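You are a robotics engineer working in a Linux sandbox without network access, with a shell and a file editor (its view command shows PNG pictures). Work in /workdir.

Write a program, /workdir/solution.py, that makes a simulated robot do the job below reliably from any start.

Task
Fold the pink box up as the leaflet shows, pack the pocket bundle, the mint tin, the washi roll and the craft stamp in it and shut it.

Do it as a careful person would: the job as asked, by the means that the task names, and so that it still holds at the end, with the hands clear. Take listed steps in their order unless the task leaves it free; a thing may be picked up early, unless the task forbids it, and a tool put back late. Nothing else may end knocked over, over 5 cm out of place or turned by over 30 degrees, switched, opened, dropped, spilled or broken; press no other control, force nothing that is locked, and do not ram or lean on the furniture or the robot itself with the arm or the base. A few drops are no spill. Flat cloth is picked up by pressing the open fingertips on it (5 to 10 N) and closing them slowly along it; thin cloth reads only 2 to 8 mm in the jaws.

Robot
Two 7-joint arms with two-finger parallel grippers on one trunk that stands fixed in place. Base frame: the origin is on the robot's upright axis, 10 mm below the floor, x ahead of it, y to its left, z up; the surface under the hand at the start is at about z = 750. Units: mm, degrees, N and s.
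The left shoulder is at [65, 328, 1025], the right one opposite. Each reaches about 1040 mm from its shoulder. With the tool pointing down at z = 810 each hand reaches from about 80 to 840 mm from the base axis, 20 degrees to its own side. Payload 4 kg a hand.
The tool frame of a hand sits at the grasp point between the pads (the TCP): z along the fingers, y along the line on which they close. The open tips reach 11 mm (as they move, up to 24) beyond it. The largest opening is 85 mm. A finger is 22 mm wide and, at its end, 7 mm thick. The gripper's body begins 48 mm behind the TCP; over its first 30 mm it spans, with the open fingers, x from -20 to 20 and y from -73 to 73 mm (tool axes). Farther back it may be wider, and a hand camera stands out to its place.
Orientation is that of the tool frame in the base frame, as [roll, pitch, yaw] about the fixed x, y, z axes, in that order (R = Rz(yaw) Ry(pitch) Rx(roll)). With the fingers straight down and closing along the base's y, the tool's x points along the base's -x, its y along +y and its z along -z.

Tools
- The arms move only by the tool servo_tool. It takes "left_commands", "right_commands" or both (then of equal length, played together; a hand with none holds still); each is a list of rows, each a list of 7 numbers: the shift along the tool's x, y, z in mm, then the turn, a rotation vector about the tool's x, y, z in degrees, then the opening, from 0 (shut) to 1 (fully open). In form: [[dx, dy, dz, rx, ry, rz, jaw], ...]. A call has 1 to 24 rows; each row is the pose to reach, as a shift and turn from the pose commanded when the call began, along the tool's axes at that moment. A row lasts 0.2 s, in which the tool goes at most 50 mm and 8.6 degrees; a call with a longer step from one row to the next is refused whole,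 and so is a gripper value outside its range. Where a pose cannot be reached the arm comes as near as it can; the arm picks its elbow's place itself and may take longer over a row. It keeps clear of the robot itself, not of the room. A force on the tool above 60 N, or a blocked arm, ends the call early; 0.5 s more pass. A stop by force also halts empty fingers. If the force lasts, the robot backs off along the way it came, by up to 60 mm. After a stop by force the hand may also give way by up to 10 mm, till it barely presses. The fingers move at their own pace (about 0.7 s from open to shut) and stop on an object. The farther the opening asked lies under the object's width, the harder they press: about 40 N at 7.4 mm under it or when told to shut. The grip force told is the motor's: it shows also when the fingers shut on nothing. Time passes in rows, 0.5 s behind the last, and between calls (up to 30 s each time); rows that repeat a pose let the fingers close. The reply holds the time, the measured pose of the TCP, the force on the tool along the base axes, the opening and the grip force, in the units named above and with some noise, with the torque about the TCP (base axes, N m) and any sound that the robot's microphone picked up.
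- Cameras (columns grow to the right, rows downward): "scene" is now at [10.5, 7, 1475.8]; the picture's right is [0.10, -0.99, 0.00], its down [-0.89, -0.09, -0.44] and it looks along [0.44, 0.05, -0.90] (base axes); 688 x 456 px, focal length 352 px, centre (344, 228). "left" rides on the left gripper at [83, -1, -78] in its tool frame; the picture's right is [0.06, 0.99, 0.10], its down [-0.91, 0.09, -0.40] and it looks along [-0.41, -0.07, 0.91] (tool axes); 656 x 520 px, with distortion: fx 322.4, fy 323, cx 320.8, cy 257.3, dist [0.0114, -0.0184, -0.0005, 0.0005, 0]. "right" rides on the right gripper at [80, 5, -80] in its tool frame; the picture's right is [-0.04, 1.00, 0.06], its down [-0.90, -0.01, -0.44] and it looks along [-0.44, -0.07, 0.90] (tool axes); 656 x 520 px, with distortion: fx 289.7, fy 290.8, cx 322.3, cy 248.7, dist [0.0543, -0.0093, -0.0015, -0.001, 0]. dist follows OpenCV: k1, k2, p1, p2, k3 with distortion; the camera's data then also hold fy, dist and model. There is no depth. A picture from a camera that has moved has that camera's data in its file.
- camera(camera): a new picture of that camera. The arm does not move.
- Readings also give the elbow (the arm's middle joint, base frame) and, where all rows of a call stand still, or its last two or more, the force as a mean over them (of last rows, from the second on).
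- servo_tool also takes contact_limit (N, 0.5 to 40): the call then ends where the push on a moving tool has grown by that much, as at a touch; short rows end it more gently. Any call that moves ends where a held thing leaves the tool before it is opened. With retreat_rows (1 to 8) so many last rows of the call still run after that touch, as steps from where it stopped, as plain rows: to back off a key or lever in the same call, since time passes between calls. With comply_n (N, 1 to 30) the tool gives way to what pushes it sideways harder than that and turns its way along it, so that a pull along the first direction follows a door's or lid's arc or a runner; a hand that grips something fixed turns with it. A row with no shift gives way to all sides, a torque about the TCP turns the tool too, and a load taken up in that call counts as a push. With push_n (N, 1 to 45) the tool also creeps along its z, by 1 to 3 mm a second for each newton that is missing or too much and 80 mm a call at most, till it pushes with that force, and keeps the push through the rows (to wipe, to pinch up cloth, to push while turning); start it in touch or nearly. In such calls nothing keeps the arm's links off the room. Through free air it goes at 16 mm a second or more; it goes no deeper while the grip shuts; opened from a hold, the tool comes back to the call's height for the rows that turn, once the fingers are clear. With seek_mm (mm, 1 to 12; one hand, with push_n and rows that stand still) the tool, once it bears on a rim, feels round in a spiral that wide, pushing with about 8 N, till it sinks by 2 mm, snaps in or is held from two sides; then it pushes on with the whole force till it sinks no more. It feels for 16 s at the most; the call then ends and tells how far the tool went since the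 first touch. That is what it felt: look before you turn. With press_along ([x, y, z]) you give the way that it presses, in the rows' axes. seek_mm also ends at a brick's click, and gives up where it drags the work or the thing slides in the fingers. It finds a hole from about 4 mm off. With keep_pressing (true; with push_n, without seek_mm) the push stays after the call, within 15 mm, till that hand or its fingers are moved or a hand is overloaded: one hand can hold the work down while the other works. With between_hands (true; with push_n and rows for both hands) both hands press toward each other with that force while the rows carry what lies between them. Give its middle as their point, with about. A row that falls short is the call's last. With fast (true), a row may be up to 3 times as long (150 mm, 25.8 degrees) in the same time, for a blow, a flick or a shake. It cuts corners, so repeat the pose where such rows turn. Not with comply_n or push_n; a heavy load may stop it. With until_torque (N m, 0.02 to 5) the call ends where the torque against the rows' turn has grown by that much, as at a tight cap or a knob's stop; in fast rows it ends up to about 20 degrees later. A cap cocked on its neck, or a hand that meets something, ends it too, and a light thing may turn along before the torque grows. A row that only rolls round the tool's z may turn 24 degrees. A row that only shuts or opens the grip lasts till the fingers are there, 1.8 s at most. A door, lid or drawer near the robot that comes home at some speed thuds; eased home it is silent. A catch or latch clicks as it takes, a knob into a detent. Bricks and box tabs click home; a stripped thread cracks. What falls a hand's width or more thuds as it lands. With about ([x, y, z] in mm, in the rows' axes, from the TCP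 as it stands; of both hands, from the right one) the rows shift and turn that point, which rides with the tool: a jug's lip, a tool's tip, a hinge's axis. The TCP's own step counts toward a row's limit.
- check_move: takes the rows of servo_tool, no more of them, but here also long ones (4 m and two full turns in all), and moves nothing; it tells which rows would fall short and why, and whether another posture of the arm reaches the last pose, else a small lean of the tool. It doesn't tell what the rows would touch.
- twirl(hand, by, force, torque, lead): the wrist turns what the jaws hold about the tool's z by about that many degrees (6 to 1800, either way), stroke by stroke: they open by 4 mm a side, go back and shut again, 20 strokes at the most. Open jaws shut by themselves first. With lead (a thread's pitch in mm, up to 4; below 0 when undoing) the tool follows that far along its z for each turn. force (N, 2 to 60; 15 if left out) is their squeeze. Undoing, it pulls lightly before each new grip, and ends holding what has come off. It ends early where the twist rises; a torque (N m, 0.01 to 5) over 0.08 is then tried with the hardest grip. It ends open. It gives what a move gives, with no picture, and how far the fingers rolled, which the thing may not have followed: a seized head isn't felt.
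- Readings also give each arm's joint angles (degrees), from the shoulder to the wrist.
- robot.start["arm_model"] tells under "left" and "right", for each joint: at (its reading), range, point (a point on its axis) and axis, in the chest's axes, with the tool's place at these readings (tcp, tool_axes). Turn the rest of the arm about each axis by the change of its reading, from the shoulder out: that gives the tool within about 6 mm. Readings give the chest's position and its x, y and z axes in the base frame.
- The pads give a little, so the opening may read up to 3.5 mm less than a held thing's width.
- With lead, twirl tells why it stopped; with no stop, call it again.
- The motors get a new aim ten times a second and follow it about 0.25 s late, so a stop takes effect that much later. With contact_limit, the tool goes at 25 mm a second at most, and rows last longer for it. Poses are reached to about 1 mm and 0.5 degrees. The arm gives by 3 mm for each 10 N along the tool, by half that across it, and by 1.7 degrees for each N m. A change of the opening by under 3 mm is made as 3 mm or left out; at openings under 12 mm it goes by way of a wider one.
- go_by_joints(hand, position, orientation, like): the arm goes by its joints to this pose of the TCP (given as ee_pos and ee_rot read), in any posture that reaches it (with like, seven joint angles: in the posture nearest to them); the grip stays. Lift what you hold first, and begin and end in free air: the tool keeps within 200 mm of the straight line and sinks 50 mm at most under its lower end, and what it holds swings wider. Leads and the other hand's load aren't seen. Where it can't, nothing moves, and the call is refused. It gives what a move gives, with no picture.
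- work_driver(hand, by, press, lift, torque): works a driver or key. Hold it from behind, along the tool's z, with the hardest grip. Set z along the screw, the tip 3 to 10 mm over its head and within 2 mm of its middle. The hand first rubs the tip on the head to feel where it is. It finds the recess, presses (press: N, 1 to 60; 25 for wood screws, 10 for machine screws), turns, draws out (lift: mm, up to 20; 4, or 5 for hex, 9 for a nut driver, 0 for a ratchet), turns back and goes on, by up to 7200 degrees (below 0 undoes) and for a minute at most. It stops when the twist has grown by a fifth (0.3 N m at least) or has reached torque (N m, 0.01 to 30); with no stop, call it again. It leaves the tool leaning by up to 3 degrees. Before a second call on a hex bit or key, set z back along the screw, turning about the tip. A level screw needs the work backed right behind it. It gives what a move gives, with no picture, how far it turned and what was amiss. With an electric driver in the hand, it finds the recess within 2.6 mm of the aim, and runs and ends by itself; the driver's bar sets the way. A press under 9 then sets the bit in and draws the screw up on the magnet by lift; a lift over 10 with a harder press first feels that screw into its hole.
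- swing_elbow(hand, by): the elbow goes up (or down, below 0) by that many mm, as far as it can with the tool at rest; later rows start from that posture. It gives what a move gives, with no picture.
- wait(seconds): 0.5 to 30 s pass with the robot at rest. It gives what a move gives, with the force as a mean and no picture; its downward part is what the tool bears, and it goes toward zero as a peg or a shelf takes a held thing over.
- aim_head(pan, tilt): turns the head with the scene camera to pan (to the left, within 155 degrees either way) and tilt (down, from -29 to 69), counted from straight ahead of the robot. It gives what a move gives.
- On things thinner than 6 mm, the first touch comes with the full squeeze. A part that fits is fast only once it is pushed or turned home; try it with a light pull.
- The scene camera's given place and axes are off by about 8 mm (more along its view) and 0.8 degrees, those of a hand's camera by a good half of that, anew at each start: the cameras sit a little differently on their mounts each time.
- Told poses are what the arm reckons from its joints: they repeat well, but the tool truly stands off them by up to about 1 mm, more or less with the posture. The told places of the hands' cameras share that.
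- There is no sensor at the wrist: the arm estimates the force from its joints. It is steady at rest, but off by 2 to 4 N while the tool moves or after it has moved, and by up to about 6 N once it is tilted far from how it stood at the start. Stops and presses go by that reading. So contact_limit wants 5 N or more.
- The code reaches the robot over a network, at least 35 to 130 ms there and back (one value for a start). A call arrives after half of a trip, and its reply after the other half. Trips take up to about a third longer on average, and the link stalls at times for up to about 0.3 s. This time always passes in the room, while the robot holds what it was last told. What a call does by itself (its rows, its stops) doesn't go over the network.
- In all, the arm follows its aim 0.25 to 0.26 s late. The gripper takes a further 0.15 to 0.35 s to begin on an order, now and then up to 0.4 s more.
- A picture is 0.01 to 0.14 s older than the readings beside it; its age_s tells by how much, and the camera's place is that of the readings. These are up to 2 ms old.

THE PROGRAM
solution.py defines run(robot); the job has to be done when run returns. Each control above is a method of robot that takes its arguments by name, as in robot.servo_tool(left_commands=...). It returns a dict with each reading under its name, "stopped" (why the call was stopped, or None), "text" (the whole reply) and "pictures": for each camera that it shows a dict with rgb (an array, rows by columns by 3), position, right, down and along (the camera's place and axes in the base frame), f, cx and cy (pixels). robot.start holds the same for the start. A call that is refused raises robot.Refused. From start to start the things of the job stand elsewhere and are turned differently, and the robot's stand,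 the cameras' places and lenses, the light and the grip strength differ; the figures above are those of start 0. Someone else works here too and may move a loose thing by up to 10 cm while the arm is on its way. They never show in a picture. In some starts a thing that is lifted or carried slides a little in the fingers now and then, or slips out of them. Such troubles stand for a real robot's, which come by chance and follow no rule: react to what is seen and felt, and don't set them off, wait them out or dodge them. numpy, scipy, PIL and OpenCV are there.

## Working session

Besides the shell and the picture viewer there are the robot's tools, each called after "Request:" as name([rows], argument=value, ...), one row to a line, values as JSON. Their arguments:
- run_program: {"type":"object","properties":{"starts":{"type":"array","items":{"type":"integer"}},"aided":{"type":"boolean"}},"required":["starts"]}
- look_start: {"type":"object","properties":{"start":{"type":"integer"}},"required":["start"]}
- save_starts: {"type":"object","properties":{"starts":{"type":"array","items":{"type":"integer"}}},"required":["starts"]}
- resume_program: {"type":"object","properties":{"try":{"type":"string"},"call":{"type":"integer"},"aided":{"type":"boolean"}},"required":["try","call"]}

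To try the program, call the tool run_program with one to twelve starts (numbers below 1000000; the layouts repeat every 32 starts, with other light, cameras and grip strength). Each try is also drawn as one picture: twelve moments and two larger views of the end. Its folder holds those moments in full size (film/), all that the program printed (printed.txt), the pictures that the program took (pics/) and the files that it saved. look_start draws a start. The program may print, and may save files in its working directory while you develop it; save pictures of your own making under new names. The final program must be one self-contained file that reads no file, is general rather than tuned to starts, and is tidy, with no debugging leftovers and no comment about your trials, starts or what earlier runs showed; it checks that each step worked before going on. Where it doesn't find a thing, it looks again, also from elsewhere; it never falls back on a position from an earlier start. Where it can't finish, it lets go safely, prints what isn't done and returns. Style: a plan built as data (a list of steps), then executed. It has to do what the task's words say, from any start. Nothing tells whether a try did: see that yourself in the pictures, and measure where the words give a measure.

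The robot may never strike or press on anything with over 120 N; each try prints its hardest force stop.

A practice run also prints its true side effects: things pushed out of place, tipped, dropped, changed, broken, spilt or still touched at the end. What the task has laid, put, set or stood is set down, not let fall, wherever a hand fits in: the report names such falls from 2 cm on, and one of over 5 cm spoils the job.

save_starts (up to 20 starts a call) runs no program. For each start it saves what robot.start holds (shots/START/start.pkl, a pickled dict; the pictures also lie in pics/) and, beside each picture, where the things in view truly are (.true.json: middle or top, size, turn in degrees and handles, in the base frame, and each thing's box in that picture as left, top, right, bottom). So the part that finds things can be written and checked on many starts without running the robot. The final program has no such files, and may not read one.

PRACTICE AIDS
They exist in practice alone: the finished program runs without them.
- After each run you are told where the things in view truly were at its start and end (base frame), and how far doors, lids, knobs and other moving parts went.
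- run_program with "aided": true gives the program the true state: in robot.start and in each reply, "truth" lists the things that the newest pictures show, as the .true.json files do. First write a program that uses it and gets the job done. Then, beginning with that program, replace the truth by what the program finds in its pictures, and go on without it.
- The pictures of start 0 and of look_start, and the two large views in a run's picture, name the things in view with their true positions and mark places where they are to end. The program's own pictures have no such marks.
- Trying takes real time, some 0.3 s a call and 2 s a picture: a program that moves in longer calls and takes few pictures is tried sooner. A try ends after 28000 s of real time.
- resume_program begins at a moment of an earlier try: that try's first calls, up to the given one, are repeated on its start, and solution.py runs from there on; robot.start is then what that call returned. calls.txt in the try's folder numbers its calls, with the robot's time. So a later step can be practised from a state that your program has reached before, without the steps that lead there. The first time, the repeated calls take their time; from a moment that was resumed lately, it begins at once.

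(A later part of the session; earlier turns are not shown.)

Request:
run_program(starts=[7,10,18,27,4,16], aided=true)

```text
start 7: the program ran to its end; ended at 830 s after 445 calls; force stops 0; side effects: none; picture: runs/060_start7/film.png
truly, at the start (base frame, mm): pink box middle [679.0, -244.0, 735.0], turned 152.0 degrees; pocket bundle middle [659.0, 268.0, 743.0], turned -162.0 degrees; pink box inside top [678.0, -245.0, 736.0], turned 152.0 degrees; mint tin middle [761.0, 241.0, 743.0], turned 39.0 degrees; washi roll middle [645.0, 106.0, 743.0], turned -40.0 degrees; craft stamp middle [759.0, 142.0, 743.0], turned 66.0 degrees; pink box right back ear middle [538.0, -282.0, 735.0], turned to 0.0 degrees (shut 90.0, open 0.0); pink box right side middle [586.0, -193.0, 735.0], turned to -0.0 degrees (shut 90.0, open 0.0); pink box back wall middle [631.0, -333.0, 735.0], turned to -0.0 degrees (shut 90.0, open 0.0); pink box right lid wing middle [499.0, -374.0, 735.0], turned to 0.0 degrees (shut 90.0, open 0.0); pink box lid middle [585.0, -417.0, 735.0], turned to 0.0 degrees (shut 90.0, open 0.0); pink box right front ear middle [635.0, -103.0, 735.0], turned to -0.0 degrees (shut 90.0, open 0.0); pink box front wall middle [727.0, -155.0, 735.0], turned to -0.0 degrees (shut 90.0, open 0.0); pink box left back ear middle [724.0, -383.0, 735.0], turned to 0.0 degrees (shut 90.0, open 0.0); pink box left side middle [772.0, -295.0, 735.0], turned to -0.0 degrees (shut 90.0, open 0.0); pink box wall top middle [741.0, -130.0, 735.0], turned to -0.0 degrees (shut 90.0, open 0.0)
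truly, at the end (base frame, mm): pink box middle [632.0, -55.0, 735.0], turned 172.0 degrees; pink box inside top [631.0, -57.0, 736.0], turned 172.0 degrees; pink box wall top middle [641.0, 18.0, 784.0], turned to 86.7 degrees (shut 90.0, open 0.0); pink box front wall middle [642.0, 21.0, 759.0], turned to 89.4 degrees (shut 90.0, open 0.0); pink box inner wall middle [641.0, 14.0, 760.0], turned to 92.4 degrees (shut 90.0, open 0.0); pink box lid flap middle [640.0, 10.0, 758.0], turned to 85.2 degrees (shut 90.0, open 0.0); pink box left front ear middle [693.0, 11.0, 760.0], turned to 89.6 degrees (shut 90.0, open 0.0); pink box lid middle [631.0, -62.0, 781.0], turned to 94.6 degrees (shut 90.0, open 0.0); pink box back wall middle [621.0, -132.0, 759.0], turned to 87.8 degrees (shut 90.0, open 0.0); pink box left lid wing middle [705.0, -70.0, 762.0], turned to 97.2 degrees (shut 90.0, open 0.0); pink box left back ear middle [675.0, -135.0, 759.0], turned to 89.4 degrees (shut 90.0, open 0.0); pink box left side middle [712.0, -66.0, 759.0], turned to 89.6 degrees (shut 90.0, open 0.0); pink box right side middle [551.0, -44.0, 759.0], turned to 89.7 degrees (shut 90.0, open 0.0); pink box right lid wing middle [555.0, -49.0, 762.0], turned to 90.0 degrees (shut 90.0, open 0.0); leaflet middle [977.0, -160.0, 866.0], turned -113.0 degrees
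truly, parts that move: pink box right back ear turns from 90 (shut) to 0 (open) degrees: 0 at the start, -22.6 to 161.8 on the way, 89.6 at the end; pink box right side turns from 90 (shut) to 0 (open) degrees: -0 at the start, -0 to 144.2 on the way, 89.7 at the end; pink box back wall turns from 90 (shut) to 0 (open) degrees: -0 at the start, -0.1 to 90.5 on the way, 87.8 at the end; pink box right lid wing turns from 90 (shut) to 0 (open) degrees: 0 at the start, 0 to 165 on the way, 90 at the end; pink box lid turns from 90 (shut) to 0 (open) degrees: 0 at the start, -1.1 to 94.6 on the way, 94.6 at the end; pink box right front ear turns from 90 (shut) to 0 (open) degrees: -0 at the start, -22.6 to 143.1 on the way, 89.6 at the end; pink box front wall turns from 90 (shut) to 0 (open) degrees: -0 at the start, -0.1 to 94 on the way, 89.4 at the end; pink box left back ear turns from 90 (shut) to 0 (open) degrees: 0 at the start, -17.1 to 142.3 on the way, 89.4 at the end

start 10: the program ran to its end; ended at 858 s after 463 calls; force stops 0; side effects: none; picture: runs/060_start10/film.png
truly, at the start (base frame, mm): pink box middle [427.0, -374.0, 739.0], turned 145.0 degrees; pocket bundle middle [474.0, 161.0, 747.0], turned 111.0 degrees; pink box inside top [426.0, -376.0, 740.0], turned 145.0 degrees; mint tin middle [378.0, 113.0, 747.0], turned -22.0 degrees; washi roll middle [382.0, 7.0, 747.0], turned 20.0 degrees; craft stamp middle [474.0, 54.0, 747.0], turned -89.0 degrees; pink box front wall middle [485.0, -292.0, 739.0], turned to -0.0 degrees (shut 90.0, open 0.0); pink box wall top middle [501.0, -269.0, 739.0], turned to -0.0 degrees (shut 90.0, open 0.0); pink box right front ear middle [399.0, -230.0, 739.0], turned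 to -0.0 degrees (shut 90.0, open 0.0); pink box inner wall middle [517.0, -246.0, 739.0], turned to -0.0 degrees (shut 90.0, open 0.0); pink box right side middle [340.0, -313.0, 739.0], turned to 0.0 degrees (shut 90.0, open 0.0); pink box left front ear middle [572.0, -352.0, 739.0], turned to -0.0 degrees (shut 90.0, open 0.0); pink box left side middle [514.0, -436.0, 739.0], turned to -0.0 degrees (shut 90.0, open 0.0); pink box back wall middle [368.0, -457.0, 739.0], turned to -0.0 degrees (shut 90.0, open 0.0); pink box right back ear middle [282.0, -396.0, 739.0], turned to 0.0 degrees (shut 90.0, open 0.0); pink box left back ear middle [455.0, -518.0, 739.0], turned to 0.0 degrees (shut 90.0, open 0.0)
truly, at the end (base frame, mm): pink box middle [427.0, 3.0, 739.0], turned -176.0 degrees; pocket bundle middle [457.0, 24.0, 750.0], turned -175.0 degrees; pink box inside top [427.0, 2.0, 740.0], turned -176.0 degrees; mint tin middle [393.0, 11.0, 750.0], turned -22.0 degrees; washi roll middle [460.0, -19.0, 750.0], turned 28.0 degrees; craft stamp middle [390.0, -41.0, 750.0], turned -86.0 degrees; pink box left lid wing middle [514.0, -136.0, 831.0], turned to 91.0 degrees (shut 90.0, open 0.0); pink box left back ear middle [487.0, -70.0, 764.0], turned to 80.4 degrees (shut 90.0, open 0.0); pink box lid flap middle [440.0, -180.0, 894.0], turned to 74.9 degrees (shut 90.0, open 0.0); pink box lid middle [438.0, -156.0, 819.0], turned to 34.7 degrees (shut 90.0, open 0.0); pink box left side middle [509.0, 9.0, 763.0], turned to 88.6 degrees (shut 90.0, open 0.0); pink box back wall middle [434.0, -96.0, 748.0], turned to 23.3 degrees (shut 90.0, open 0.0); pink box right lid wing middle [363.0, -147.0, 831.0], turned to 97.2 degrees (shut 90.0, open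 0.0); pink box right back ear middle [378.0, -78.0, 764.0], turned to 81.5 degrees (shut 90.0, open 0.0); pink box left front ear middle [474.0, 81.0, 764.0], turned to 89.6 degrees (shut 90.0, open 0.0); pink box wall top middle [421.0, 77.0, 788.0], turned to 77.8 degrees (shut 90.0, open 0.0)
truly, parts that move: pink box front wall turns from 90 (shut) to 0 (open) degrees: -0 at the start, -0.1 to 92.1 on the way, 89.6 at the end; pink box wall top turns from 90 (shut) to 0 (open) degrees: -0 at the start, -0 to 93.9 on the way, 77.8 at the end; pink box right front ear turns from 90 (shut) to 0 (open) degrees: -0 at the start, -21.2 to 142.6 on the way, 89.6 at the end; pink box inner wall turns from 90 (shut) to 0 (open) degrees: -0 at the start, -0.1 to 122.9 on the way, 101.2 at the end; pink box right side turns from 90 (shut) to 0 (open) degrees: 0 at the start, 0 to 143.7 on the way, 88.6 at the end; pink box left front ear turns from 90 (shut) to 0 (open) degrees: -0 at the start, -22.4 to 140.1 on the way, 89.6 at the end; pink box left side turns from 90 (shut) to 0 (open) degrees: -0 at the start, -0 to 144.2 on the way, 88.6 at the end; pink box back wall turns from 90 (shut) to 0 (open) degrees: -0 at the start, -0.1 to 54 on the way, 23.3 at the end

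start 18: the program ran to its end; ended at 857 s after 474 calls; force stops 1, the hardest at 60 N; side effects: none; picture: runs/060_start18/film.png
truly, at the start (base frame, mm): pink box middle [416.0, -175.0, 748.0], turned 136.0 degrees; pocket bundle middle [453.0, 220.0, 756.0], turned 31.0 degrees; pink box inside top [414.0, -177.0, 749.0], turned 136.0 degrees; mint tin middle [403.0, 104.0, 757.0], turned -10.0 degrees; washi roll middle [539.0, 145.0, 756.0], turned 4.0 degrees; craft stamp middle [533.0, 240.0, 756.0], turned 89.0 degrees; pink box left back ear middle [421.0, -322.0, 748.0], turned to 0.0 degrees (shut 90.0, open 0.0); pink box left side middle [492.0, -250.0, 748.0], turned to -0.0 degrees (shut 90.0, open 0.0); leaflet middle [698.0, -199.0, 879.0], turned -95.0 degrees; pink box left lid wing middle [344.0, -386.0, 748.0], turned to 0.0 degrees (shut 90.0, open 0.0); pink box left front ear middle [563.0, -176.0, 748.0], turned to -0.0 degrees (shut 90.0, open 0.0); pink box back wall middle [345.0, -248.0, 748.0], turned to -0.0 degrees (shut 90.0, open 0.0); pink box lid middle [278.0, -316.0, 748.0], turned to -0.0 degrees (shut 90.0, open 0.0); pink box front wall middle [486.0, -103.0, 748.0], turned to -0.0 degrees (shut 90.0, open 0.0); pink box wall top middle [506.0, -83.0, 748.0], turned to -0.0 degrees (shut 90.0, open 0.0); pink box inner wall middle [525.0, -63.0, 748.0], turned to 0.0 degrees (shut 90.0, open 0.0)
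truly, at the end (base frame, mm): pink box middle [395.0, -57.0, 748.0], turned 172.0 degrees; pink box inside top [394.0, -59.0, 749.0], turned 172.0 degrees; pink box wall top middle [405.0, 16.0, 798.0], turned to 76.9 degrees (shut 90.0, open 0.0); pink box front wall middle [406.0, 19.0, 772.0], turned to 89.6 degrees (shut 90.0, open 0.0); pink box inner wall middle [405.0, 12.0, 774.0], turned to 102.0 degrees (shut 90.0, open 0.0); pink box lid flap middle [404.0, 7.0, 774.0], turned to 86.3 degrees (shut 90.0, open 0.0); pink box left front ear middle [457.0, 8.0, 772.0], turned to 89.6 degrees (shut 90.0, open 0.0); pink box lid middle [394.0, -64.0, 796.0], turned to 93.4 degrees (shut 90.0, open 0.0); pink box back wall middle [383.0, -134.0, 772.0], turned to 87.5 degrees (shut 90.0, open 0.0); pink box left back ear middle [438.0, -138.0, 772.0], turned to 89.4 degrees (shut 90.0, open 0.0); pink box right lid wing middle [320.0, -50.0, 777.0], turned to 96.2 degrees (shut 90.0, open 0.0); pink box left lid wing middle [470.0, -73.0, 777.0], turned to 89.7 degrees (shut 90.0, open 0.0); pink box left side middle [476.0, -69.0, 772.0], turned to 89.6 degrees (shut 90.0, open 0.0); pink box right side middle [314.0, -45.0, 772.0], turned to 89.5 degrees (shut 90.0, open 0.0); leaflet middle [698.0, -199.0, 879.0], turned -95.0 degrees
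truly, parts that move: pink box left back ear turns from 90 (shut) to 0 (open) degrees: 0 at the start, -21 to 149.8 on the way, 89.4 at the end; pink box left side turns from 90 (shut) to 0 (open) degrees: -0 at the start, -0 to 143.7 on the way, 89.6 at the end; pink box left lid wing turns from 90 (shut) to 0 (open) degrees: 0 at the start, 0 to 167.9 on the way, 89.7 at the end; pink box left front ear turns from 90 (shut) to 0 (open) degrees: -0 at the start, -21 to 151.3 on the way, 89.6 at the end; pink box back wall turns from 90 (shut) to 0 (open) degrees: -0 at the start, -0.1 to 90.5 on the way, 87.5 at the end; pink box lid turns from 90 (shut) to 0 (open) degrees: -0 at the start, -2.7 to 93.4 on the way, 93.4 at the end; pink box front wall turns from 90 (shut) to 0 (open) degrees: -0 at the start, -0 to 91.8 on the way, 89.6 at the end; pink box wall top turns from 90 (shut) to 0 (open) degrees: -0 at the start, -0.1 to 93.9 on the way, 76.9 at the end

start 27: the program ran to its end; ended at 852 s after 458 calls; force stops 0; side effects: none; picture: runs/060_start27/film.png
truly, at the start (base frame, mm): pink box middle [509.0, -174.0, 745.0], turned -177.0 degrees; pocket bundle middle [471.0, 60.0, 752.0], turned -129.0 degrees; pink box inside top [509.0, -176.0, 746.0], turned -177.0 degrees; mint tin middle [594.0, 47.0, 753.0], turned 1.0 degrees; washi roll middle [515.0, 181.0, 752.0], turned 10.0 degrees; craft stamp middle [573.0, 133.0, 753.0], turned 42.0 degrees; pink box back wall middle [514.0, -276.0, 745.0], turned to -0.0 degrees (shut 90.0, open 0.0); pink box right back ear middle [408.0, -280.0, 745.0], turned to 0.0 degrees (shut 90.0, open 0.0); pink box right side middle [403.0, -180.0, 745.0], turned to -0.0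 degrees (shut 90.0, open 0.0); pink box left back ear middle [619.0, -270.0, 745.0], turned to 0.0 degrees (shut 90.0, open 0.0); pink box lid middle [518.0, -371.0, 745.0], turned to 0.0 degrees (shut 90.0, open 0.0); pink box left side middle [615.0, -169.0, 745.0], turned to -0.0 degrees (shut 90.0, open 0.0); pink box right lid wing middle [423.0, -379.0, 745.0], turned to 0.0 degrees (shut 90.0, open 0.0); pink box front wall middle [504.0, -73.0, 745.0], turned to -0.0 degrees (shut 90.0, open 0.0); pink box right front ear middle [398.0, -77.0, 745.0], turned to -0.0 degrees (shut 90.0, open 0.0); pink box left lid wing middle [614.0, -370.0, 745.0], turned to 0.0 degrees (shut 90.0, open 0.0)
truly, at the end (base frame, mm): pink box middle [448.0, -100.0, 745.0], turned 175.0 degrees; pocket bundle middle [481.0, -86.0, 755.0], turned 174.0 degrees; pink box inside top [448.0, -102.0, 746.0], turned 175.0 degrees; mint tin middle [417.0, -81.0, 756.0], turned 0.0 degrees; washi roll middle [474.0, -140.0, 755.0], turned 9.0 degrees; craft stamp middle [573.0, 133.0, 753.0], turned 42.0 degrees; pink box left front ear middle [508.0, -32.0, 770.0], turned to 89.9 degrees (shut 90.0, open 0.0); pink box left side middle [530.0, -108.0, 769.0], turned to 88.9 degrees (shut 90.0, open 0.0); pink box wall top middle [455.0, -27.0, 794.0], turned to 85.2 degrees (shut 90.0, open 0.0); pink box lid flap middle [429.0, -305.0, 894.0], turned to 75.7 degrees (shut 90.0, open 0.0); pink box front wall middle [456.0, -23.0, 769.0], turned to 89.4 degrees (shut 90.0, open 0.0); pink box inner wall middle [455.0, -31.0, 770.0], turned to 93.9 degrees (shut 90.0, open 0.0); pink box left back ear middle [495.0, -180.0, 770.0], turned to 85.3 degrees (shut 90.0, open 0.0);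 pink box right front ear middle [403.0, -22.0, 770.0], turned to 89.9 degrees (shut 90.0, open 0.0); pink box left lid wing middle [510.0, -260.0, 843.0], turned to 89.6 degrees (shut 90.0, open 0.0); leaflet middle [778.0, -255.0, 876.0], turned -85.0 degrees
truly, parts that move: pink box back wall turns from 90 (shut) to 0 (open) degrees: -0 at the start, -0.1 to 90.5 on the way, 43.2 at the end; pink box right back ear turns from 90 (shut) to 0 (open) degrees: 0 at the start, -23.5 to 142.2 on the way, 85.3 at the end; pink box right side turns from 90 (shut) to 0 (open) degrees: -0 at the start, -0 to 144.6 on the way, 88.9 at the end; pink box left back ear turns from 90 (shut) to 0 (open) degrees: 0 at the start, -21.5 to 143.2 on the way, 85.3 at the end; pink box lid turns from 90 (shut) to 0 (open) degrees: 0 at the start, 0 to 13.2 on the way, 0.3 at the end; pink box left side turns from 90 (shut) to 0 (open) degrees: -0 at the start, -0 to 143.8 on the way, 88.9 at the end; pink box right lid wing turns from 90 (shut) to 0 (open) degrees: 0 at the start, 0 to 166.3 on the way, 96.3 at the end; pink box front wall turns from 90 (shut) to 0 (open) degrees: -0 at the start, -0.1 to 91.6 on the way, 89.4 at the end

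start 4: the program ran to its end; ended at 815 s after 428 calls; force stops 0; side effects: none; picture: runs/060_start4/film.png
truly, at the start (base frame, mm): pink box middle [409.0, -300.0, 744.0], turned -175.0 degrees; pocket bundle middle [401.0, 188.0, 752.0], turned 155.0 degrees; pink box inside top [409.0, -302.0, 746.0], turned -175.0 degrees; mint tin middle [502.0, 111.0, 752.0], turned -41.0 degrees; washi roll middle [522.0, 12.0, 752.0], turned -4.0 degrees; craft stamp middle [355.0, 14.0, 753.0], turned 156.0 degrees; pink box left side middle [515.0, -292.0, 744.0], turned to -0.0 degrees (shut 90.0, open 0.0); pink box left front ear middle [506.0, -190.0, 744.0], turned to -0.0 degrees (shut 90.0, open 0.0); pink box front wall middle [401.0, -199.0, 744.0], turned to -0.0 degrees (shut 90.0, open 0.0); pink box wall top middle [399.0, -171.0, 744.0], turned to -0.0 degrees (shut 90.0, open 0.0); pink box left back ear middle [522.0, -392.0, 744.0], turned to 0.0 degrees (shut 90.0, open 0.0); pink box back wall middle [417.0, -401.0, 744.0], turned to -0.0 degrees (shut 90.0, open 0.0); pink box inner wall middle [396.0, -144.0, 744.0], turned to 0.0 degrees (shut 90.0, open 0.0); leaflet middle [752.0, -154.0, 875.0], turned -92.0 degrees; pink box right side middle [303.0, -309.0, 744.0], turned to -0.0 degrees (shut 90.0, open 0.0); pink box right front ear middle [295.0, -206.0, 744.0], turned to -0.0 degrees (shut 90.0, open 0.0)
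truly, at the end (base frame, mm): pink box middle [419.0, -156.0, 744.0], turned -176.0 degrees; pink box inside top [419.0, -157.0, 746.0], turned -176.0 degrees; pink box wall top middle [414.0, -82.0, 793.0], turned to 86.4 degrees (shut 90.0, open 0.0); pink box front wall middle [414.0, -79.0, 769.0], turned to 89.4 degrees (shut 90.0, open 0.0); pink box lid flap middle [415.0, -91.0, 773.0], turned to 87.1 degrees (shut 90.0, open 0.0); pink box inner wall middle [414.0, -86.0, 769.0], turned to 92.8 degrees (shut 90.0, open 0.0); pink box left front ear middle [466.0, -79.0, 769.0], turned to 89.6 degrees (shut 90.0, open 0.0); pink box lid middle [419.0, -163.0, 793.0], turned to 92.6 degrees (shut 90.0, open 0.0); pink box back wall middle [423.0, -233.0, 769.0], turned to 87.4 degrees (shut 90.0, open 0.0); pink box left back ear middle [477.0, -226.0, 769.0], turned to 89.4 degrees (shut 90.0, open 0.0); pink box left lid wing middle [496.0, -155.0, 774.0], turned to 89.6 degrees (shut 90.0, open 0.0); pink box right lid wing middle [343.0, -164.0, 774.0], turned to 94.6 degrees (shut 90.0, open 0.0); pink box left side middle [500.0, -151.0, 769.0], turned to 89.5 degrees (shut 90.0, open 0.0); pink box right side middle [337.0, -161.0, 769.0], turned to 89.5 degrees (shut 90.0, open 0.0); leaflet middle [752.0, -154.0, 875.0], turned -92.0 degrees
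truly, parts that move: pink box left side turns from 90 (shut) to 0 (open) degrees: -0 at the start, -0 to 144.6 on the way, 89.5 at the end; pink box left front ear turns from 90 (shut) to 0 (open) degrees: -0 at the start, -23.5 to 142.7 on the way, 89.6 at the end; pink box front wall turns from 90 (shut) to 0 (open) degrees: -0 at the start, -0.1 to 91.4 on the way, 89.4 at the end; pink box wall top turns from 90 (shut) to 0 (open) degrees: -0 at the start, -0 to 93.9 on the way, 86.4 at the end; pink box left back ear turns from 90 (shut) to 0 (open) degrees: 0 at the start, -23.5 to 142.4 on the way, 89.4 at the end; pink box back wall turns from 90 (shut) to 0 (open) degrees: -0 at the start, -0.1 to 90.5 on the way, 87.4 at the end; pink box inner wall turns from 90 (shut) to 0 (open) degrees: 0 at the start, 0 to 122.3 on the way, 92.8 at the end; pink box right side turns from 90 (shut) to 0 (open) degrees: -0 at the start, -0 to 143.8 on the way, 89.5 at the end

start 16: the program ran to its end; ended at 800 s after 421 calls; force stops 0; side effects: none; picture: runs/060_start16/film.png
truly, at the start (base frame, mm): pink box middle [483.0, -19.0, 746.0], turned 166.0 degrees; pocket bundle middle [404.0, 243.0, 754.0], turned -57.0 degrees; pink box inside top [482.0, -21.0, 748.0], turned 166.0 degrees; mint tin middle [392.0, 358.0, 754.0], turned -21.0 degrees; washi roll middle [533.0, 253.0, 754.0], turned 44.0 degrees; craft stamp middle [527.0, 352.0, 755.0], turned 89.0 degrees; pink box right side middle [380.0, 6.0, 746.0], turned to -0.0 degrees (shut 90.0, open 0.0); pink box right back ear middle [356.0, -92.0, 746.0], turned to 0.0 degrees (shut 90.0, open 0.0); pink box right front ear middle [404.0, 105.0, 746.0], turned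 to -0.0 degrees (shut 90.0, open 0.0); pink box back wall middle [458.0, -118.0, 746.0], turned to -0.0 degrees (shut 90.0, open 0.0); pink box front wall middle [507.0, 79.0, 746.0], turned to -0.0 degrees (shut 90.0, open 0.0); pink box wall top middle [514.0, 106.0, 746.0], turned to -0.0 degrees (shut 90.0, open 0.0); pink box right lid wing middle [342.0, -191.0, 746.0], turned to 0.0 degrees (shut 90.0, open 0.0); pink box inner wall middle [520.0, 133.0, 746.0], turned to 0.0 degrees (shut 90.0, open 0.0); pink box lid middle [436.0, -211.0, 746.0], turned to 0.0 degrees (shut 90.0, open 0.0); pink box left side middle [586.0, -45.0, 746.0], turned to -0.0 degrees (shut 90.0, open 0.0)
truly, at the end (base frame, mm): pink box middle [445.0, 19.0, 746.0], turned -175.0 degrees; pink box inside top [445.0, 18.0, 748.0], turned -175.0 degrees; pink box wall top middle [439.0, 93.0, 795.0], turned to 87.8 degrees (shut 90.0, open 0.0); pink box front wall middle [438.0, 96.0, 771.0], turned to 89.4 degrees (shut 90.0, open 0.0); pink box inner wall middle [439.0, 89.0, 771.0], turned to 91.3 degrees (shut 90.0, open 0.0); pink box lid flap middle [439.0, 84.0, 772.0], turned to 86.0 degrees (shut 90.0, open 0.0); pink box left front ear middle [491.0, 97.0, 771.0], turned to 89.6 degrees (shut 90.0, open 0.0); pink box lid middle [446.0, 12.0, 793.0], turned to 93.7 degrees (shut 90.0, open 0.0); pink box back wall middle [452.0, -58.0, 771.0], turned to 87.5 degrees (shut 90.0, open 0.0); pink box right lid wing middle [371.0, 9.0, 775.0], turned to 95.6 degrees (shut 90.0, open 0.0); pink box left back ear middle [505.0, -49.0, 771.0], turned to 89.4 degrees (shut 90.0, open 0.0); pink box left lid wing middle [522.0, 22.0, 775.0], turned to 89.9 degrees (shut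 90.0, open 0.0); pink box left side middle [526.0, 26.0, 771.0], turned to 89.5 degrees (shut 90.0, open 0.0); pink box right side middle [364.0, 12.0, 771.0], turned to 89.5 degrees (shut 90.0, open 0.0); leaflet middle [802.0, -138.0, 877.0], turned -100.0 degrees
truly, parts that move: pink box right side turns from 90 (shut) to 0 (open) degrees: -0 at the start, -0 to 144.5 on the way, 89.5 at the end; pink box right back ear turns from 90 (shut) to 0 (open) degrees: 0 at the start, -23.2 to 143.8 on the way, 89.4 at the end; pink box right front ear turns from 90 (shut) to 0 (open) degrees: -0 at the start, -23.2 to 142.3 on the way, 89.6 at the end; pink box back wall turns from 90 (shut) to 0 (open) degrees: -0 at the start, -0.1 to 90.5 on the way, 87.5 at the end; pink box front wall turns from 90 (shut) to 0 (open) degrees: -0 at the start, -0.1 to 91.5 on the way, 89.4 at the end; pink box wall top turns from 90 (shut) to 0 (open) degrees: -0 at the start, -0.1 to 93 on the way, 87.8 at the end; pink box right lid wing turns from 90 (shut) to 0 (open) degrees: 0 at the start, 0 to 164.8 on the way, 95.6 at the end; pink box inner wall turns from 90 (shut) to 0 (open) degrees: 0 at the start, 0 to 122.1 on the way, 91.3 at the end
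```

```bash
cd /workdir; ls runs | tail -1; dev/L -f 60
```

```text
060_start7
--- 060_start4
22: not there: washi roll 374
--- 060_start7
12:   #204 NOTE stopped in row 4 (left hand): the held thing left the tool; 
12:   #205 NOTE stopped in row 1 (left hand): the held thing left the tool; 
12:   #210 NOTE stopped in row 4 (left hand): the held thing left the tool; 
12:   #212 NOTE stopped in row 4 (left hand): the held thing left the tool; 
12:   #216 NOTE stopped in row 9 (left hand): the held thing left the tool; 
--- 060_start10
23:   #401 NOTE stopped in row 8 (left hand): the held thing left the tool; 
23: pack the craft stamp: a move was stopped (stopped in row 8 (left hand): the held thing left the tool; the commanded pose is now the measured one)
24:   #432 NOTE stopped in row 3 (right hand): the held thing left the tool; 
24: shut the lid: the box isn't seen
24:   #452 NOTE right hand out of reach, approached as far as the arm can: row 20 (row 20: joint 4 at its end (1 is at the shoulder); short by 17.0 mm
24: shut the lid: an arm fell short of its aim
24:   #461 NOTE right hand out of reach, approached as far as the arm can: row 5 (row 5: joint 4 at its end (1 is at the shoulder); short by 4.0 mm an
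24: shut the lid: an arm fell short of its aim
24: NOT DONE: shut the lid
--- 060_start16
--- 060_start18
12:   #224 NOTE stopped in row 4 (left hand): the held thing left the tool; 
18:   #357 NOTE stopped in row 13 (left hand): the force on the tool passed its limit at 60 N (the readings are from after the stop); 
18: raise the back wall: a move was stopped (stopped in row 13 (left hand): the force on the tool passed its limit at 60 N (the readings are from afte
--- 060_start27
22: pack the washi roll: the washi roll isn't seen
22: pack the washi roll: the washi roll isn't seen
22: pack the washi roll: the washi roll isn't seen
22: NOT DONE: pack the washi roll; pack the craft stamp; shut the lid
```

```bash
cd /workdir && for s in 10 18 27; do echo "-- $s"; dev/L 60.$s 11 12 | grep -v look | tail -33 | cut -c1-110 | awk 'NR<8 || NR>18'; done; grep -c click runs/060*/log.txt
```

```text
-- 10
    .179 l[11.9,197.3,1.6] F[1,1,1] 
    .180 l[11.7,87.9,87.3] F[-1,5,1] fw=70 wt=9 nfe=85 iw=41 ns=80 ffe=85 fs=79 
    .181 l[-1.8,67.6,57.8] F[1,3,32] fw=92 wt=24 nfe=99 iw=65 ffe=98 
    .182 l[-1.7,67.0,57.6] F[3,6,36] wt=29 iw=60 
    .183 l[-1.8,66.7,57.4] F[3,6,36] wt=32 iw=56 
    .184 l[-1.7,66.5,57.3] F[3,5,36] wt=34 iw=54 ffe=101 
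    .185 l[-1.5,66.0,57.1] F[3,6,36] wt=37 nfe=102 iw=52 
    .198 l[42.4,69.0,24.8] F[-1,2,9] g26.9 wt=38 iw=114 ns=86 fs=86 
    .199 l[42.6,72.6,21.8] F[0,0,6] g20.9 wt=42 iw=122 
    .200 l[42.4,74.0,20.5] F[1,-1,4] g17.5 wt=46 
    .201 l[42.7,74.4,18.1] F[-0,2,4] g11.5 wt=55 
    .202 r[-51.6,73.0,63.5] F[-1,2,0] wt=58 iw=120 
  #203 NOTE heard: click, click
    .203 r[-53.1,71.4,52.7] F[-1,-1,24] wt=80 iw=100 ns=89 fs=89 
    .204 r[-53.3,71.0,51.5] F[1,1,39] wt=90 iw=91 
    .205 r[-53.3,70.9,51.2] F[0,1,40] wt=93 iw=88 
    .206 r[-53.3,70.9,51.1] F[0,1,40] 
    .207 l[41.7,74.8,15.1] F[1,1,-2] g28.1 
    .208 r[-39.3,-129.9,109.7] F[-1,2,-1] nfe=90 ffe=90 
    .209 l[42.1,74.8,18.7] F[1,2,-1] g60.0 
    .210 l[-0.0,140.5,110.4] F[1,3,-2] 
done: roll it over till its tabs catch
-- 18
    .209 l[-1.2,68.5,57.9] F[-2,4,35] ffe=96 fw=92 wt=20 iw=69 nfe=97 
    .210 l[-1.0,68.1,57.7] F[2,5,36] wt=25 iw=65 
    .211 l[-1.0,67.7,57.5] F[3,4,35] wt=28 iw=61 
    .212 l[-1.0,66.9,57.1] F[3,3,35] fs=80 ffe=98 wt=31 iw=58 
    .213 l[-1.1,66.6,56.9] F[2,5,36] wt=34 iw=56 
    .214 l[-1.1,66.6,57.3] F[2,5,36] iw=54 nfe=99 
    .215 l[-0.1,86.2,90.0] F[-1,1,-1] ffe=88 fw=65 wt=19 iw=40 nfe=84 
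    .227 l[41.8,71.2,12.9] F[-0,4,-2] g25.3 fs=87 wt=39 ns=87 
    .228 l[42.4,73.3,15.6] F[-2,4,-2] g21.1 wt=44 
    .229 l[42.4,74.9,15.6] F[-2,4,-1] g17.6 wt=49 iw=122 
    .230 l[42.3,74.9,15.6] F[-4,6,3] g11.2 wt=56 
    .231 r[-52.1,73.0,62.9] F[0,-0,0] wt=60 iw=120 box[0.4,-0.3,-0.4]
  #232 NOTE heard: click, click
    .232 r[-52.6,71.2,53.1] F[-0,-3,26] wt=80 iw=101 
    .233 r[-52.6,70.8,51.9] F[0,0,43] fs=89 wt=90 iw=90 ns=89 
    .234 r[-52.7,70.7,51.5] F[0,0,44] wt=93 iw=87 
    .235 r[-52.7,70.7,51.4] F[-0,-1,47] 
    .236 l[42.2,73.4,15.1] F[-2,-0,-1] g27.5 
    .237 r[-39.4,-129.3,109.0] F[0,2,-1] 
    .238 l[42.5,73.3,17.5] F[-1,-1,-1] g59.5 
    .239 l[0.0,139.5,110.2] F[-1,2,-2] 
done: roll it over till its tabs catch
-- 27
    .186 l[12.0,87.4,87.0] F[1,1,1] ns=81 fw=71 nfe=85 iw=42 wt=9 
    .187 l[-1.7,68.1,58.0] F[-0,3,33] fw=91 nfe=95 iw=72 wt=18 ffe=94 
    .188 l[-1.7,67.3,57.8] F[3,4,35] iw=67 wt=23 
    .189 l[-1.8,66.9,57.6] F[3,4,35] iw=63 wt=27 ffe=95 
    .190 l[-1.9,66.4,57.2] F[5,4,35] nfe=97 iw=60 wt=30 
    .191 l[-1.8,66.0,57.0] F[5,4,35] iw=57 wt=33 
    .192 l[-1.9,66.1,57.2] F[4,6,35] iw=54 wt=36 
    .205 l[43.4,71.7,20.6] F[1,-1,5] g21.1 fs=87 iw=122 wt=41 
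    .206 l[43.4,73.4,19.0] F[2,-2,3] g17.6 wt=47 
    .207 l[43.2,74.5,16.2] F[3,2,4] g9.6 wt=58 
    .208 r[-51.2,73.4,63.7] F[1,-1,1] iw=120 
    .209 r[-53.1,73.1,55.0] F[-2,-0,28] iw=117 wt=63 
  #210 NOTE heard: click, click | stopped in row 3 (left hand): the held thing left the tool; 
    .210 r[-53.7,71.8,53.0] F[0,-1,3] ns=89 fs=89 iw=90 wt=91 
    .211 l[42.1,73.9,12.5] F[2,0,-2] g10.2 r[-53.5,71.5,52.0] F[-1,-1,38] 
    .212 r[-53.5,71.6,51.8] F[-2,-0,43] iw=87 wt=94 
    .213 r[-53.5,71.6,51.8] F[-2,-0,44] 
    .214 l[42.1,73.2,15.7] F[1,-0,-2] g28.2 
    .215 r[-39.2,-129.7,109.2] F[-1,-1,1] ffe=90 
    .216 l[42.0,73.7,17.2] F[1,-0,0] g60.2 
    .217 l[-1.0,139.4,109.7] F[2,-2,-2] 
done: roll it over till its tabs catch
runs/060_start10/log.txt:1
runs/060_start16/log.txt:1
runs/060_start18/log.txt:1
runs/060_start27/log.txt:1
runs/060_start4/log.txt:1
runs/060_start7/log.txt:1
```

```bash
cd /workdir && dev/L 60.10 23 24 | head -64; dev/L 60.18 17 18 | tail -32 | head -18; dev/L 60.27 22 | head -20
```

```text
== 23 pack craft stamp #394 t=714 [438,-148,737]2.7 s0.97 e[0.2,0.3,-0.5,-1.3] wall top=90/78 inner wall=90/101 back wall=52/24 lid=3/34 near wing=87/97 far wing=109/90
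    .395 l[-13.0,202.2,115.5] F[-0,2,-2] 
  thing #396 at [47,201] stamp 0.67[1,1]
    .397 l[47.0,202.6,63.4] F[-0,2,1] g48.0 
    .399 l[46.8,202.7,7.1] F[-1,2,-0] g48.0 
    .400 l[46.8,202.1,7.9] F[-0,3,-2] g28.1  stamp[46,200,12]-91
  #401 NOTE stopped in row 8 (left hand): the held thing left the tool; 
    .401 l[31.5,136.2,65.6] F[0,3,-3] g21.1  stamp[35,140,10]-104
pack the craft stamp: a move was stopped (stopped in row 8 (left hand): the held thing left the tool; the commanded pose is now the measured one)
    .402 l[31.4,136.3,65.8] F[0,3,-3] g31.2 
    .403 l[31.4,136.9,130.1] F[1,1,-1] g31.2 
    .404 r[-68.3,-220.0,332.7] F[0,1,-2] 
== 23 pack craft stamp #404 t=737 [438,-148,737]2.7 s0.97 e[0.2,0.6,-0.5,-1.3] wall top=90/78 inner wall=90/101 back wall=52/24 lid=3/34 near wing=87/97 far wing=109/90
    .405 l[-13.7,200.9,115.9] F[1,2,-2] 
  thing #406 at [47,201] stamp 0.67[1,0]
    .407 l[-23.1,140.7,115.1] F[1,4,-1] 
  thing #408 at [37,140] tin 0.78[-2,-2] bundle 0.67[-1,-2] stamp 0.66[0,0]
    .409 l[35.6,140.7,63.4] F[2,3,-2] g48.5 
    .411 l[35.4,141.0,7.1] F[1,2,2] g48.5 
    .412 l[35.6,140.6,6.9] F[1,3,-1] g28.1  stamp[35,140,12]-108
    .413 l[-37.7,-37.2,71.6] F[1,4,-2] g28.1  stamp[-37,-38,77]-91/tilt11
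    .414 l[-37.8,-37.4,72.7] F[1,3,-2] g28.1 
  look #416 t=761 [438,-148,737]2.9 s0.97 e[0.4,-0.3,-0.5,-1.1] wall top=90/78 inner wall=90/101 back wall=52/24 lid=3/34 near wing=87/97
    .417 l[-37.3,-37.5,72.3] F[1,3,-1] g28.1 
    .418 l[-38.0,-37.8,12.3] F[1,2,0] g28.1  stamp[-37,-38,18]-91/tilt11
    .419 l[-37.8,-37.8,13.0] F[1,2,1] g36.5  stamp[-38,-38,13]-90
    .420 l[-33.6,-37.9,35.3] F[1,3,-1] g36.5 
    .421 l[-97.7,-37.0,115.3] F[-0,3,1] 
  thing #422 at [-38,-37] roll 0.70[-1,-1] tin 0.80[-1,1] stamp 0.69[-1,-0]
done: pack the craft stamp
== 24 shut_lid #422 t=773 [438,-148,737]2.9 s0.97 e[0.3,-0.4,-0.5,-1.1] wall top=90/78 inner wall=90/101 back wall=52/24 lid=3/34 near wing=87/97
    .423 r[-20.4,-299.2,170.7] F[0,3,1] 
    .424 l[0.0,100.9,97.5] F[0,3,-1] 
  look #427 t=782 [438,-148,737]3.4 s0.92 e[0.3,-0.1,-0.5,-0.6] wall top=90/78 inner wall=90/101 back wall=48/24 lid=3/34 flap=93/75 far wing=104/90
    .428 l[0.0,88.8,38.8] F[1,5,-2] 
    .429 r[-4.1,-213.0,79.0] F[0,-0,1] 
    .430 r[-0.3,-63.1,133.1] F[-1,-2,1] g13.7 bw=50 l=68 box[-2.5,0.6,-1.4] bundle[30,18,13]-180/tilt1 tin[-35,17,14]-27/tilt1 roll[26,-39,14]12/tilt1 stamp[-42,-36,14]-9
    .431 r[3.4,-63.1,79.1] F[-4,-27,32] g83.5 bw=54 nbe=96 fbe=124 box[0.8,8.5,-0.4] bundle[32,30,13]-179 tin[-33,25,13]-26 roll[32,-13,13]20 stamp[-38,-29,13]-90
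  #432 NOTE stopped in row 3 (right hand): the held thing left the tool; 
    .432 l[-0.6,100.2,106.8] F[0,3,-0] bw=44 nbe=85 fbe=85 l=53 box[-2.2,81.8,0.6] bundle[29,104,13]-178 tin[-36,92,13]-25 roll[30,59,13]25 stamp[-41,42,13]-89
    .433 l[-0.3,100.1,108.3] F[-0,3,-1] r[-0.3,-47.1,62.5] F[0,4,2] g76.1 bw=36 l=45 box[-3.0,116.8,0.6] bundle[28,137,13]-178 tin[-37,128,13]-25 roll[29,94,13]25 stamp[-
    .434 l[-0.5,56.2,106.1] F[1,4,-0] r[-1.2,-46.8,62.3] F[1,3,1] g76.1 
    .435 l[-0.6,69.3,59.7] F[-1,2,-0] r[-0.8,-39.9,52.9] F[1,-0,0] g76.1 l=53 box[-3.2,127.9,1.6] bundle[28,148,13]-178 tin[-36,138,13]-24 roll[29,105,13]25 stamp[-41,87,
    .436 l[-0.4,150.2,120.0] F[0,2,-2] 
    .437 r[-1.1,-39.8,41.0] F[-0,0,-0] g76.1 l=47 box[-2.3,151.2,0.6] bundle[29,171,13]-178 tin[-36,161,13]-24 roll[30,127,13]25 stamp[-41,110,13]-89
    .438 
    .439 r[0.5,-44.9,52.8] F[-1,2,0] g76.1 bw=32 fbe=83 l=43 
    .440 r[-20.4,-129.8,190.2] F[-2,-1,0] bw=23 nbe=82 fbe=80 
  look #443 t=822 [438,-148,737]3.4 s0.30 e[11.8,-151.4,-0.5,-0.6] wall top=90/78 inner wall=90/101 back wall=88/23 lid=91/43 flap=88/75
shut the lid: the box isn't seen
    .444 l[-0.4,150.2,130.2] F[2,1,-1] 
    .445 r[-20.3,-129.8,189.9] F[-2,-1,0] 
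== 24 shut_lid #445 t=826 [438,-148,737]3.4 s0.30 e[11.8,-151.4,-0.5,-0.6] wall top=90/78 inner wall=90/101 back wall=88/23 flap=88/75
    .446 r[-20.0,-300.2,170.3] F[0,-0,1] 
    .447 l[0.2,100.2,96.8] F[1,3,-0] l=35 
  look #450 t=830 [459,-127,737]-54.7 s0.51 e[32.2,-129.9,-0.5,-58.7] wall top=90/78 back wall=76/23 lid=79/35 flap=88/75 far wing=104/91
    .451 l[0.3,88.6,39.6] F[-1,3,-0] 
  #452 NOTE right hand out of reach, approached as far as the arm can: row 20 (row 20: joint 4 at its end (1 is at the shoulder); short by 17.0 mm and 5.0 degrees)
    .452 r[-0.8,-278.4,77.8] F[-0,-1,2] 
shut the lid: an arm fell short of its aim
    .453 l[0.1,88.1,130.1] F[-2,3,-2] 
    .454 r[-1.3,-278.9,128.9] F[1,0,1] 
== 24 shut_lid #454 t=841 [459,-127,737]-54.7 s0.51 e[32.1,-130.1,-0.5,-58.7] wall top=90/78 inner wall=90/101 back wall=76/23 lid=79/35 flap=88/75 far wing=104/91
    .455 r[-20.1,-299.9,168.7] F[-2,1,0] 
  look #354 t=599 [397,-57,746]-8.2 s0.98 e[2.2,-1.6,-0.1,-0.2] back wall=0/0
    .355 r[78.0,-183.0,21.2] F[2,0,0] g3.2 Fw=90 
    .356 r[77.7,-183.1,21.0] F[4,0,1] g3.2 
  #357 NOTE stopped in row 13 (left hand): the force on the tool passed its limit at 60 N (the readings are from after the stop); 
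    .357 r[76.7,-148.0,82.3] F[0,-1,-1] g3.2 l=11 wt=78 iw=101 nbe=82 
raise the back wall: a move was stopped (stopped in row 13 (left hand): the force on the tool passed its limit at 60 N (the readings are from after the stop); the command
    .358 r[76.4,-148.6,81.3] F[0,-0,-2] g12.8 bw=7 l=-3 nbe=79 box[-1.3,0.8,0.2]
    .359 r[75.8,-148.8,129.0] F[0,1,-2] g12.8 
    .360 l[-0.6,14.3,129.3] F[-2,1,-2] 
== 18 raise_back_wall #360 t=614 [397,-57,746]-8.2 s0.98 e[1.2,-0.6,-0.1,-0.2] wall top=90/78 inner wall=90/101 far wing=102/90
    .361 r[39.3,-195.0,109.0] F[1,2,-0] 
    .362 l[-0.1,14.7,81.7] F[-1,1,-2] 
  look #364 t=619 [397,-57,746]-8.1 s1.00 e[1.1,-0.7,-0.1,-0.1] wall top=90/78 inner wall=90/101
    .365 l[0.4,14.7,82.0] F[-1,1,-1] 
    .366 l[0.1,13.8,6.2] F[-3,1,32] 
    .367 r[-21.3,-300.4,168.8] F[1,1,-1] 
  look #370 t=625 [398,-57,746]-8.4 s0.99 e[1.6,-1.0,-0.1,-0.4] wall top=90/78 inner wall=90/101 back wall=5/7
    .371 r[77.9,-182.3,30.0] F[2,1,1] g3.2 
== 22 pack washi roll #386 t=689 [449,-100,743]-5.8 s0.99 e[0.8,-0.1,-0.5,-0.8] 
    .387 l[-15.5,277.5,114.9] F[1,-2,-1] 
  thing #388 at [45,277] roll 0.80[-1,-1]
    .389 l[36.1,285.7,62.7] F[2,0,-1] g62.4 
    .391 l[35.7,285.5,6.4] F[1,-0,0] g62.4 
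    .392 l[36.3,285.5,7.7] F[2,1,-2] g40.3  roll[36,286,13]15
    .393 l[28.2,-38.4,72.1] F[0,1,-0] g40.3  roll[27,-37,78]15/tilt12
    .394 l[28.6,-37.8,72.4] F[1,-1,-2] g40.3 
  look #396 t=712 [449,-100,743]-6.2 s0.97 e[1.2,-0.1,-0.5,-1.2] 
    .397 l[29.0,-37.9,71.8] F[-0,-0,-2] g40.3 
    .398 l[28.9,-38.1,12.9] F[1,1,1] g40.3  roll[28,-37,18]15/tilt11
    .399 l[27.5,-38.1,12.9] F[0,-0,-1] g48.0  roll[29,-37,12]15
    .400 l[22.4,-38.4,34.4] F[3,-0,-1] g48.0 
    .401 l[-31.3,-37.8,114.5] F[3,-3,-0] 
  thing #402 at [29,-38] tin 0.75[-2,0] bundle 0.70[-0,0]
    .403 l[-120.3,459.5,327.6] F[0,-1,-0] r[-37.8,-276.6,326.1] F[0,-1,0] 
  look #404 t=730 [449,-100,743]-6.0 s0.99 e[1.5,0.2,-0.5,-1.0] 
    .405 l[20.6,229.0,114.7] F[1,-1,-2] 
  thing #406 at [81,230] stamp 0.77[-1,-1]
    .407 l[-61.5,-0.2,114.4] F[1,1,-1] 
```

```bash
cd /workdir && for s in 4 7 10 16 18 27; do echo "-- $s"; dev/L 60.$s 4 10 | grep -o '\(near\|far\) \(back ear\|front ear\|side\)=[0-9]\{2,3\}/[0-9]*' | sed 's/near /n/;s/far /f/;s/back /b/;s/front /f/;s/ear//' | tr '\n' ' '; echo; dev/L 60.$s 13 18| grep -o '[nf]be=[0-9]*' | tr '\n' ' '; echo; done; dev/L 60.10 18 18 | cut -c1-150; dev/L 60.10 7 8 | cut -c1-120
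```

```text
-- 4
nside=18/18 nside=87/85 fside=21/19 fside=87/86 fb=81/81 nb=81/81 ff=83/81 nf=81/80 
fbe=86 nbe=86 fbe=81 nbe=81 fbe=85 nbe=85 
-- 7
nside=16/19 nside=86/86 fside=19/18 fside=86/84 fb=82/81 nb=93/92 ff=81/81 nf=82/81 
fbe=86 fbe=81 fbe=85 
-- 10
nside=16/17 nside=87/85 fside=21/20 fside=87/85 fb=79/78 nb=81/81 ff=81/79 nf=83/81 
nbe=85 fbe=85 nbe=81 fbe=78 fbe=80 
-- 16
nside=17/18 nside=87/86 fside=20/20 fside=86/85 fb=82/82 nb=81/82 ff=82/81 nf=82/81 
fbe=86 fbe=82 nbe=85 fbe=85 
-- 18
nside=17/19 nside=86/85 fside=20/19 fside=86/85 fb=86/85 nb=78/79 ff=91/88 nf=83/82 
nbe=82 nbe=79 nbe=85 nbe=79 nbe=84 
-- 27
nside=18/18 nside=86/86 fside=20/19 fside=86/85 fb=82/81 nb=81/81 ff=91/89 nf=82/81 
nbe=86 fbe=86 nbe=81 fbe=81 nbe=85 fbe=85 
== 18 raise_back_wall #315 t=546 [439,-149,737]3.0 s1.00 e[1.2,-0.5,-0.5,-0.0] 
    .316 l[0.4,16.7,83.3] F[0,1,-2] 
  look #318 t=551 [438,-149,737]3.0 s0.99 e[1.3,-0.3,-0.5,0.0] 
    .319 l[0.6,15.8,83.1] F[0,1,-2] 
    .320 l[-0.1,15.2,6.3] F[-1,5,31] 
    .321 r[-19.4,-300.9,169.7] F[-2,2,-1] 
  look #324 t=558 [439,-149,737]3.0 s0.96 e[1.6,-0.3,-0.5,0.0] back wall=-0/0
    .325 r[78.9,-183.9,21.3] F[-4,-0,1] g2.9 Fw=90 box[-0.7,0.1,1.0]
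    .326 r[78.8,-184.0,21.3] F[-1,2,2] g3.1 
    .327 r[76.9,-128.7,97.3] F[-1,1,-4] g2.9 wt=78 iw=101 nbe=85 fbe=85 l=7 
    .328 
    .329 r[82.2,-161.5,110.8] F[1,1,-0] g49.7 bw=18 nbe=81 fbe=78 l=2 
    .330 r[-19.7,-301.2,170.2] F[-0,4,-1] 
  look #333 t=580 [439,-149,737]3.3 s0.98 e[1.3,-0.1,-0.5,-0.7] wall top=90/78 inner wall=90/101 back wall=20/18
    .334 r[-3.1,-232.5,27.9] F[-2,1,0] 
    .335 r[0.2,-71.3,143.1] F[-1,0,1] l=63 
    .336 r[0.3,-64.8,130.4] F[-1,0,1] g14.9 l=67 
    .337 
    .338 r[1.5,-289.6,90.7] F[-1,1,-0] bw=24 fbe=80 
    .339 r[-19.5,-300.7,170.3] F[-3,2,0] 
  look #342 t=610 [439,-148,737]3.0 s0.85 e[0.8,0.2,-0.5,-1.0] wall top=90/78 inner wall=90/101 back wall=47/24 lid=3/35 flap=83/75
done: raise the back wall
== 7 fold_ear far back #99 t=206 [429,-242,737]3.5 s0.97 e[0.2,0.4,-0.5,-0.5] 
    .100 r[39.8,-170.3,109.6] F[-2,0,-0] 
    .101 l[-0.0,40.7,83.7] F[0,2,-1] 
  look #103 t=211 [429,-242,737]3.6 s0.99 e[0.3,-0.2,-0.5,-0.4] 
    .104 l[-0.9,41.1,83.3] F[1,3,-1] 
    .105 l[-0.6,40.9,3.6] F[-1,6,36] 
    .106 r[20.1,-120.4,89.9] F[-1,2,0] 
  look #109 t=217 [429,-242,737]3.4 s0.97 e[0.7,0.5,-0.5,-0.6] far back ear=2/-9
    .110 r[105.1,-136.9,7.8] F[-0,2,2] 
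    .111 r[45.5,-40.5,8.2] F[1,0,2] fs=84 fbe=139 box[0.9,0.0,1.6]
    .112 
    .113 r[45.7,-107.3,7.7] F[-0,2,1] fbe=78 
    .114 r[20.1,-119.2,90.2] F[-1,4,-2] 
  look #117 t=233 [430,-242,737]4.5 s0.98 e[0.0,0.1,-0.5,-0.5] far back ear=79/78
done: fold the far back ear in
== 8 fold_ear near back #117 t=233 [430,-242,737]4.5 s0.98 e[0.0,0.1,-0.5,-0.5] 
    .118 r[-60.4,-120.0,90.5] F[-1,2,-1] 
  look #121 t=235 [430,-242,737]4.5 s0.98 e[0.3,0.1,-0.5,-0.5] near back ear=-9/-8
    .122 r[-116.3,-133.5,7.9] F[0,1,0] 
    .123 r[-46.3,-40.2,7.8] F[1,1,0] ns=83 nbe=143 
    .124 
    .125 r[-45.6,-106.8,7.9] F[-2,3,0] nbe=81 
    .126 r[-60.1,-119.6,90.3] F[-1,0,0] 
  look #129 t=251 [430,-242,737]4.5 s0.96 e[0.1,0.2,-0.5,-0.5] near back ear=81/81
done: fold the near back ear in
```

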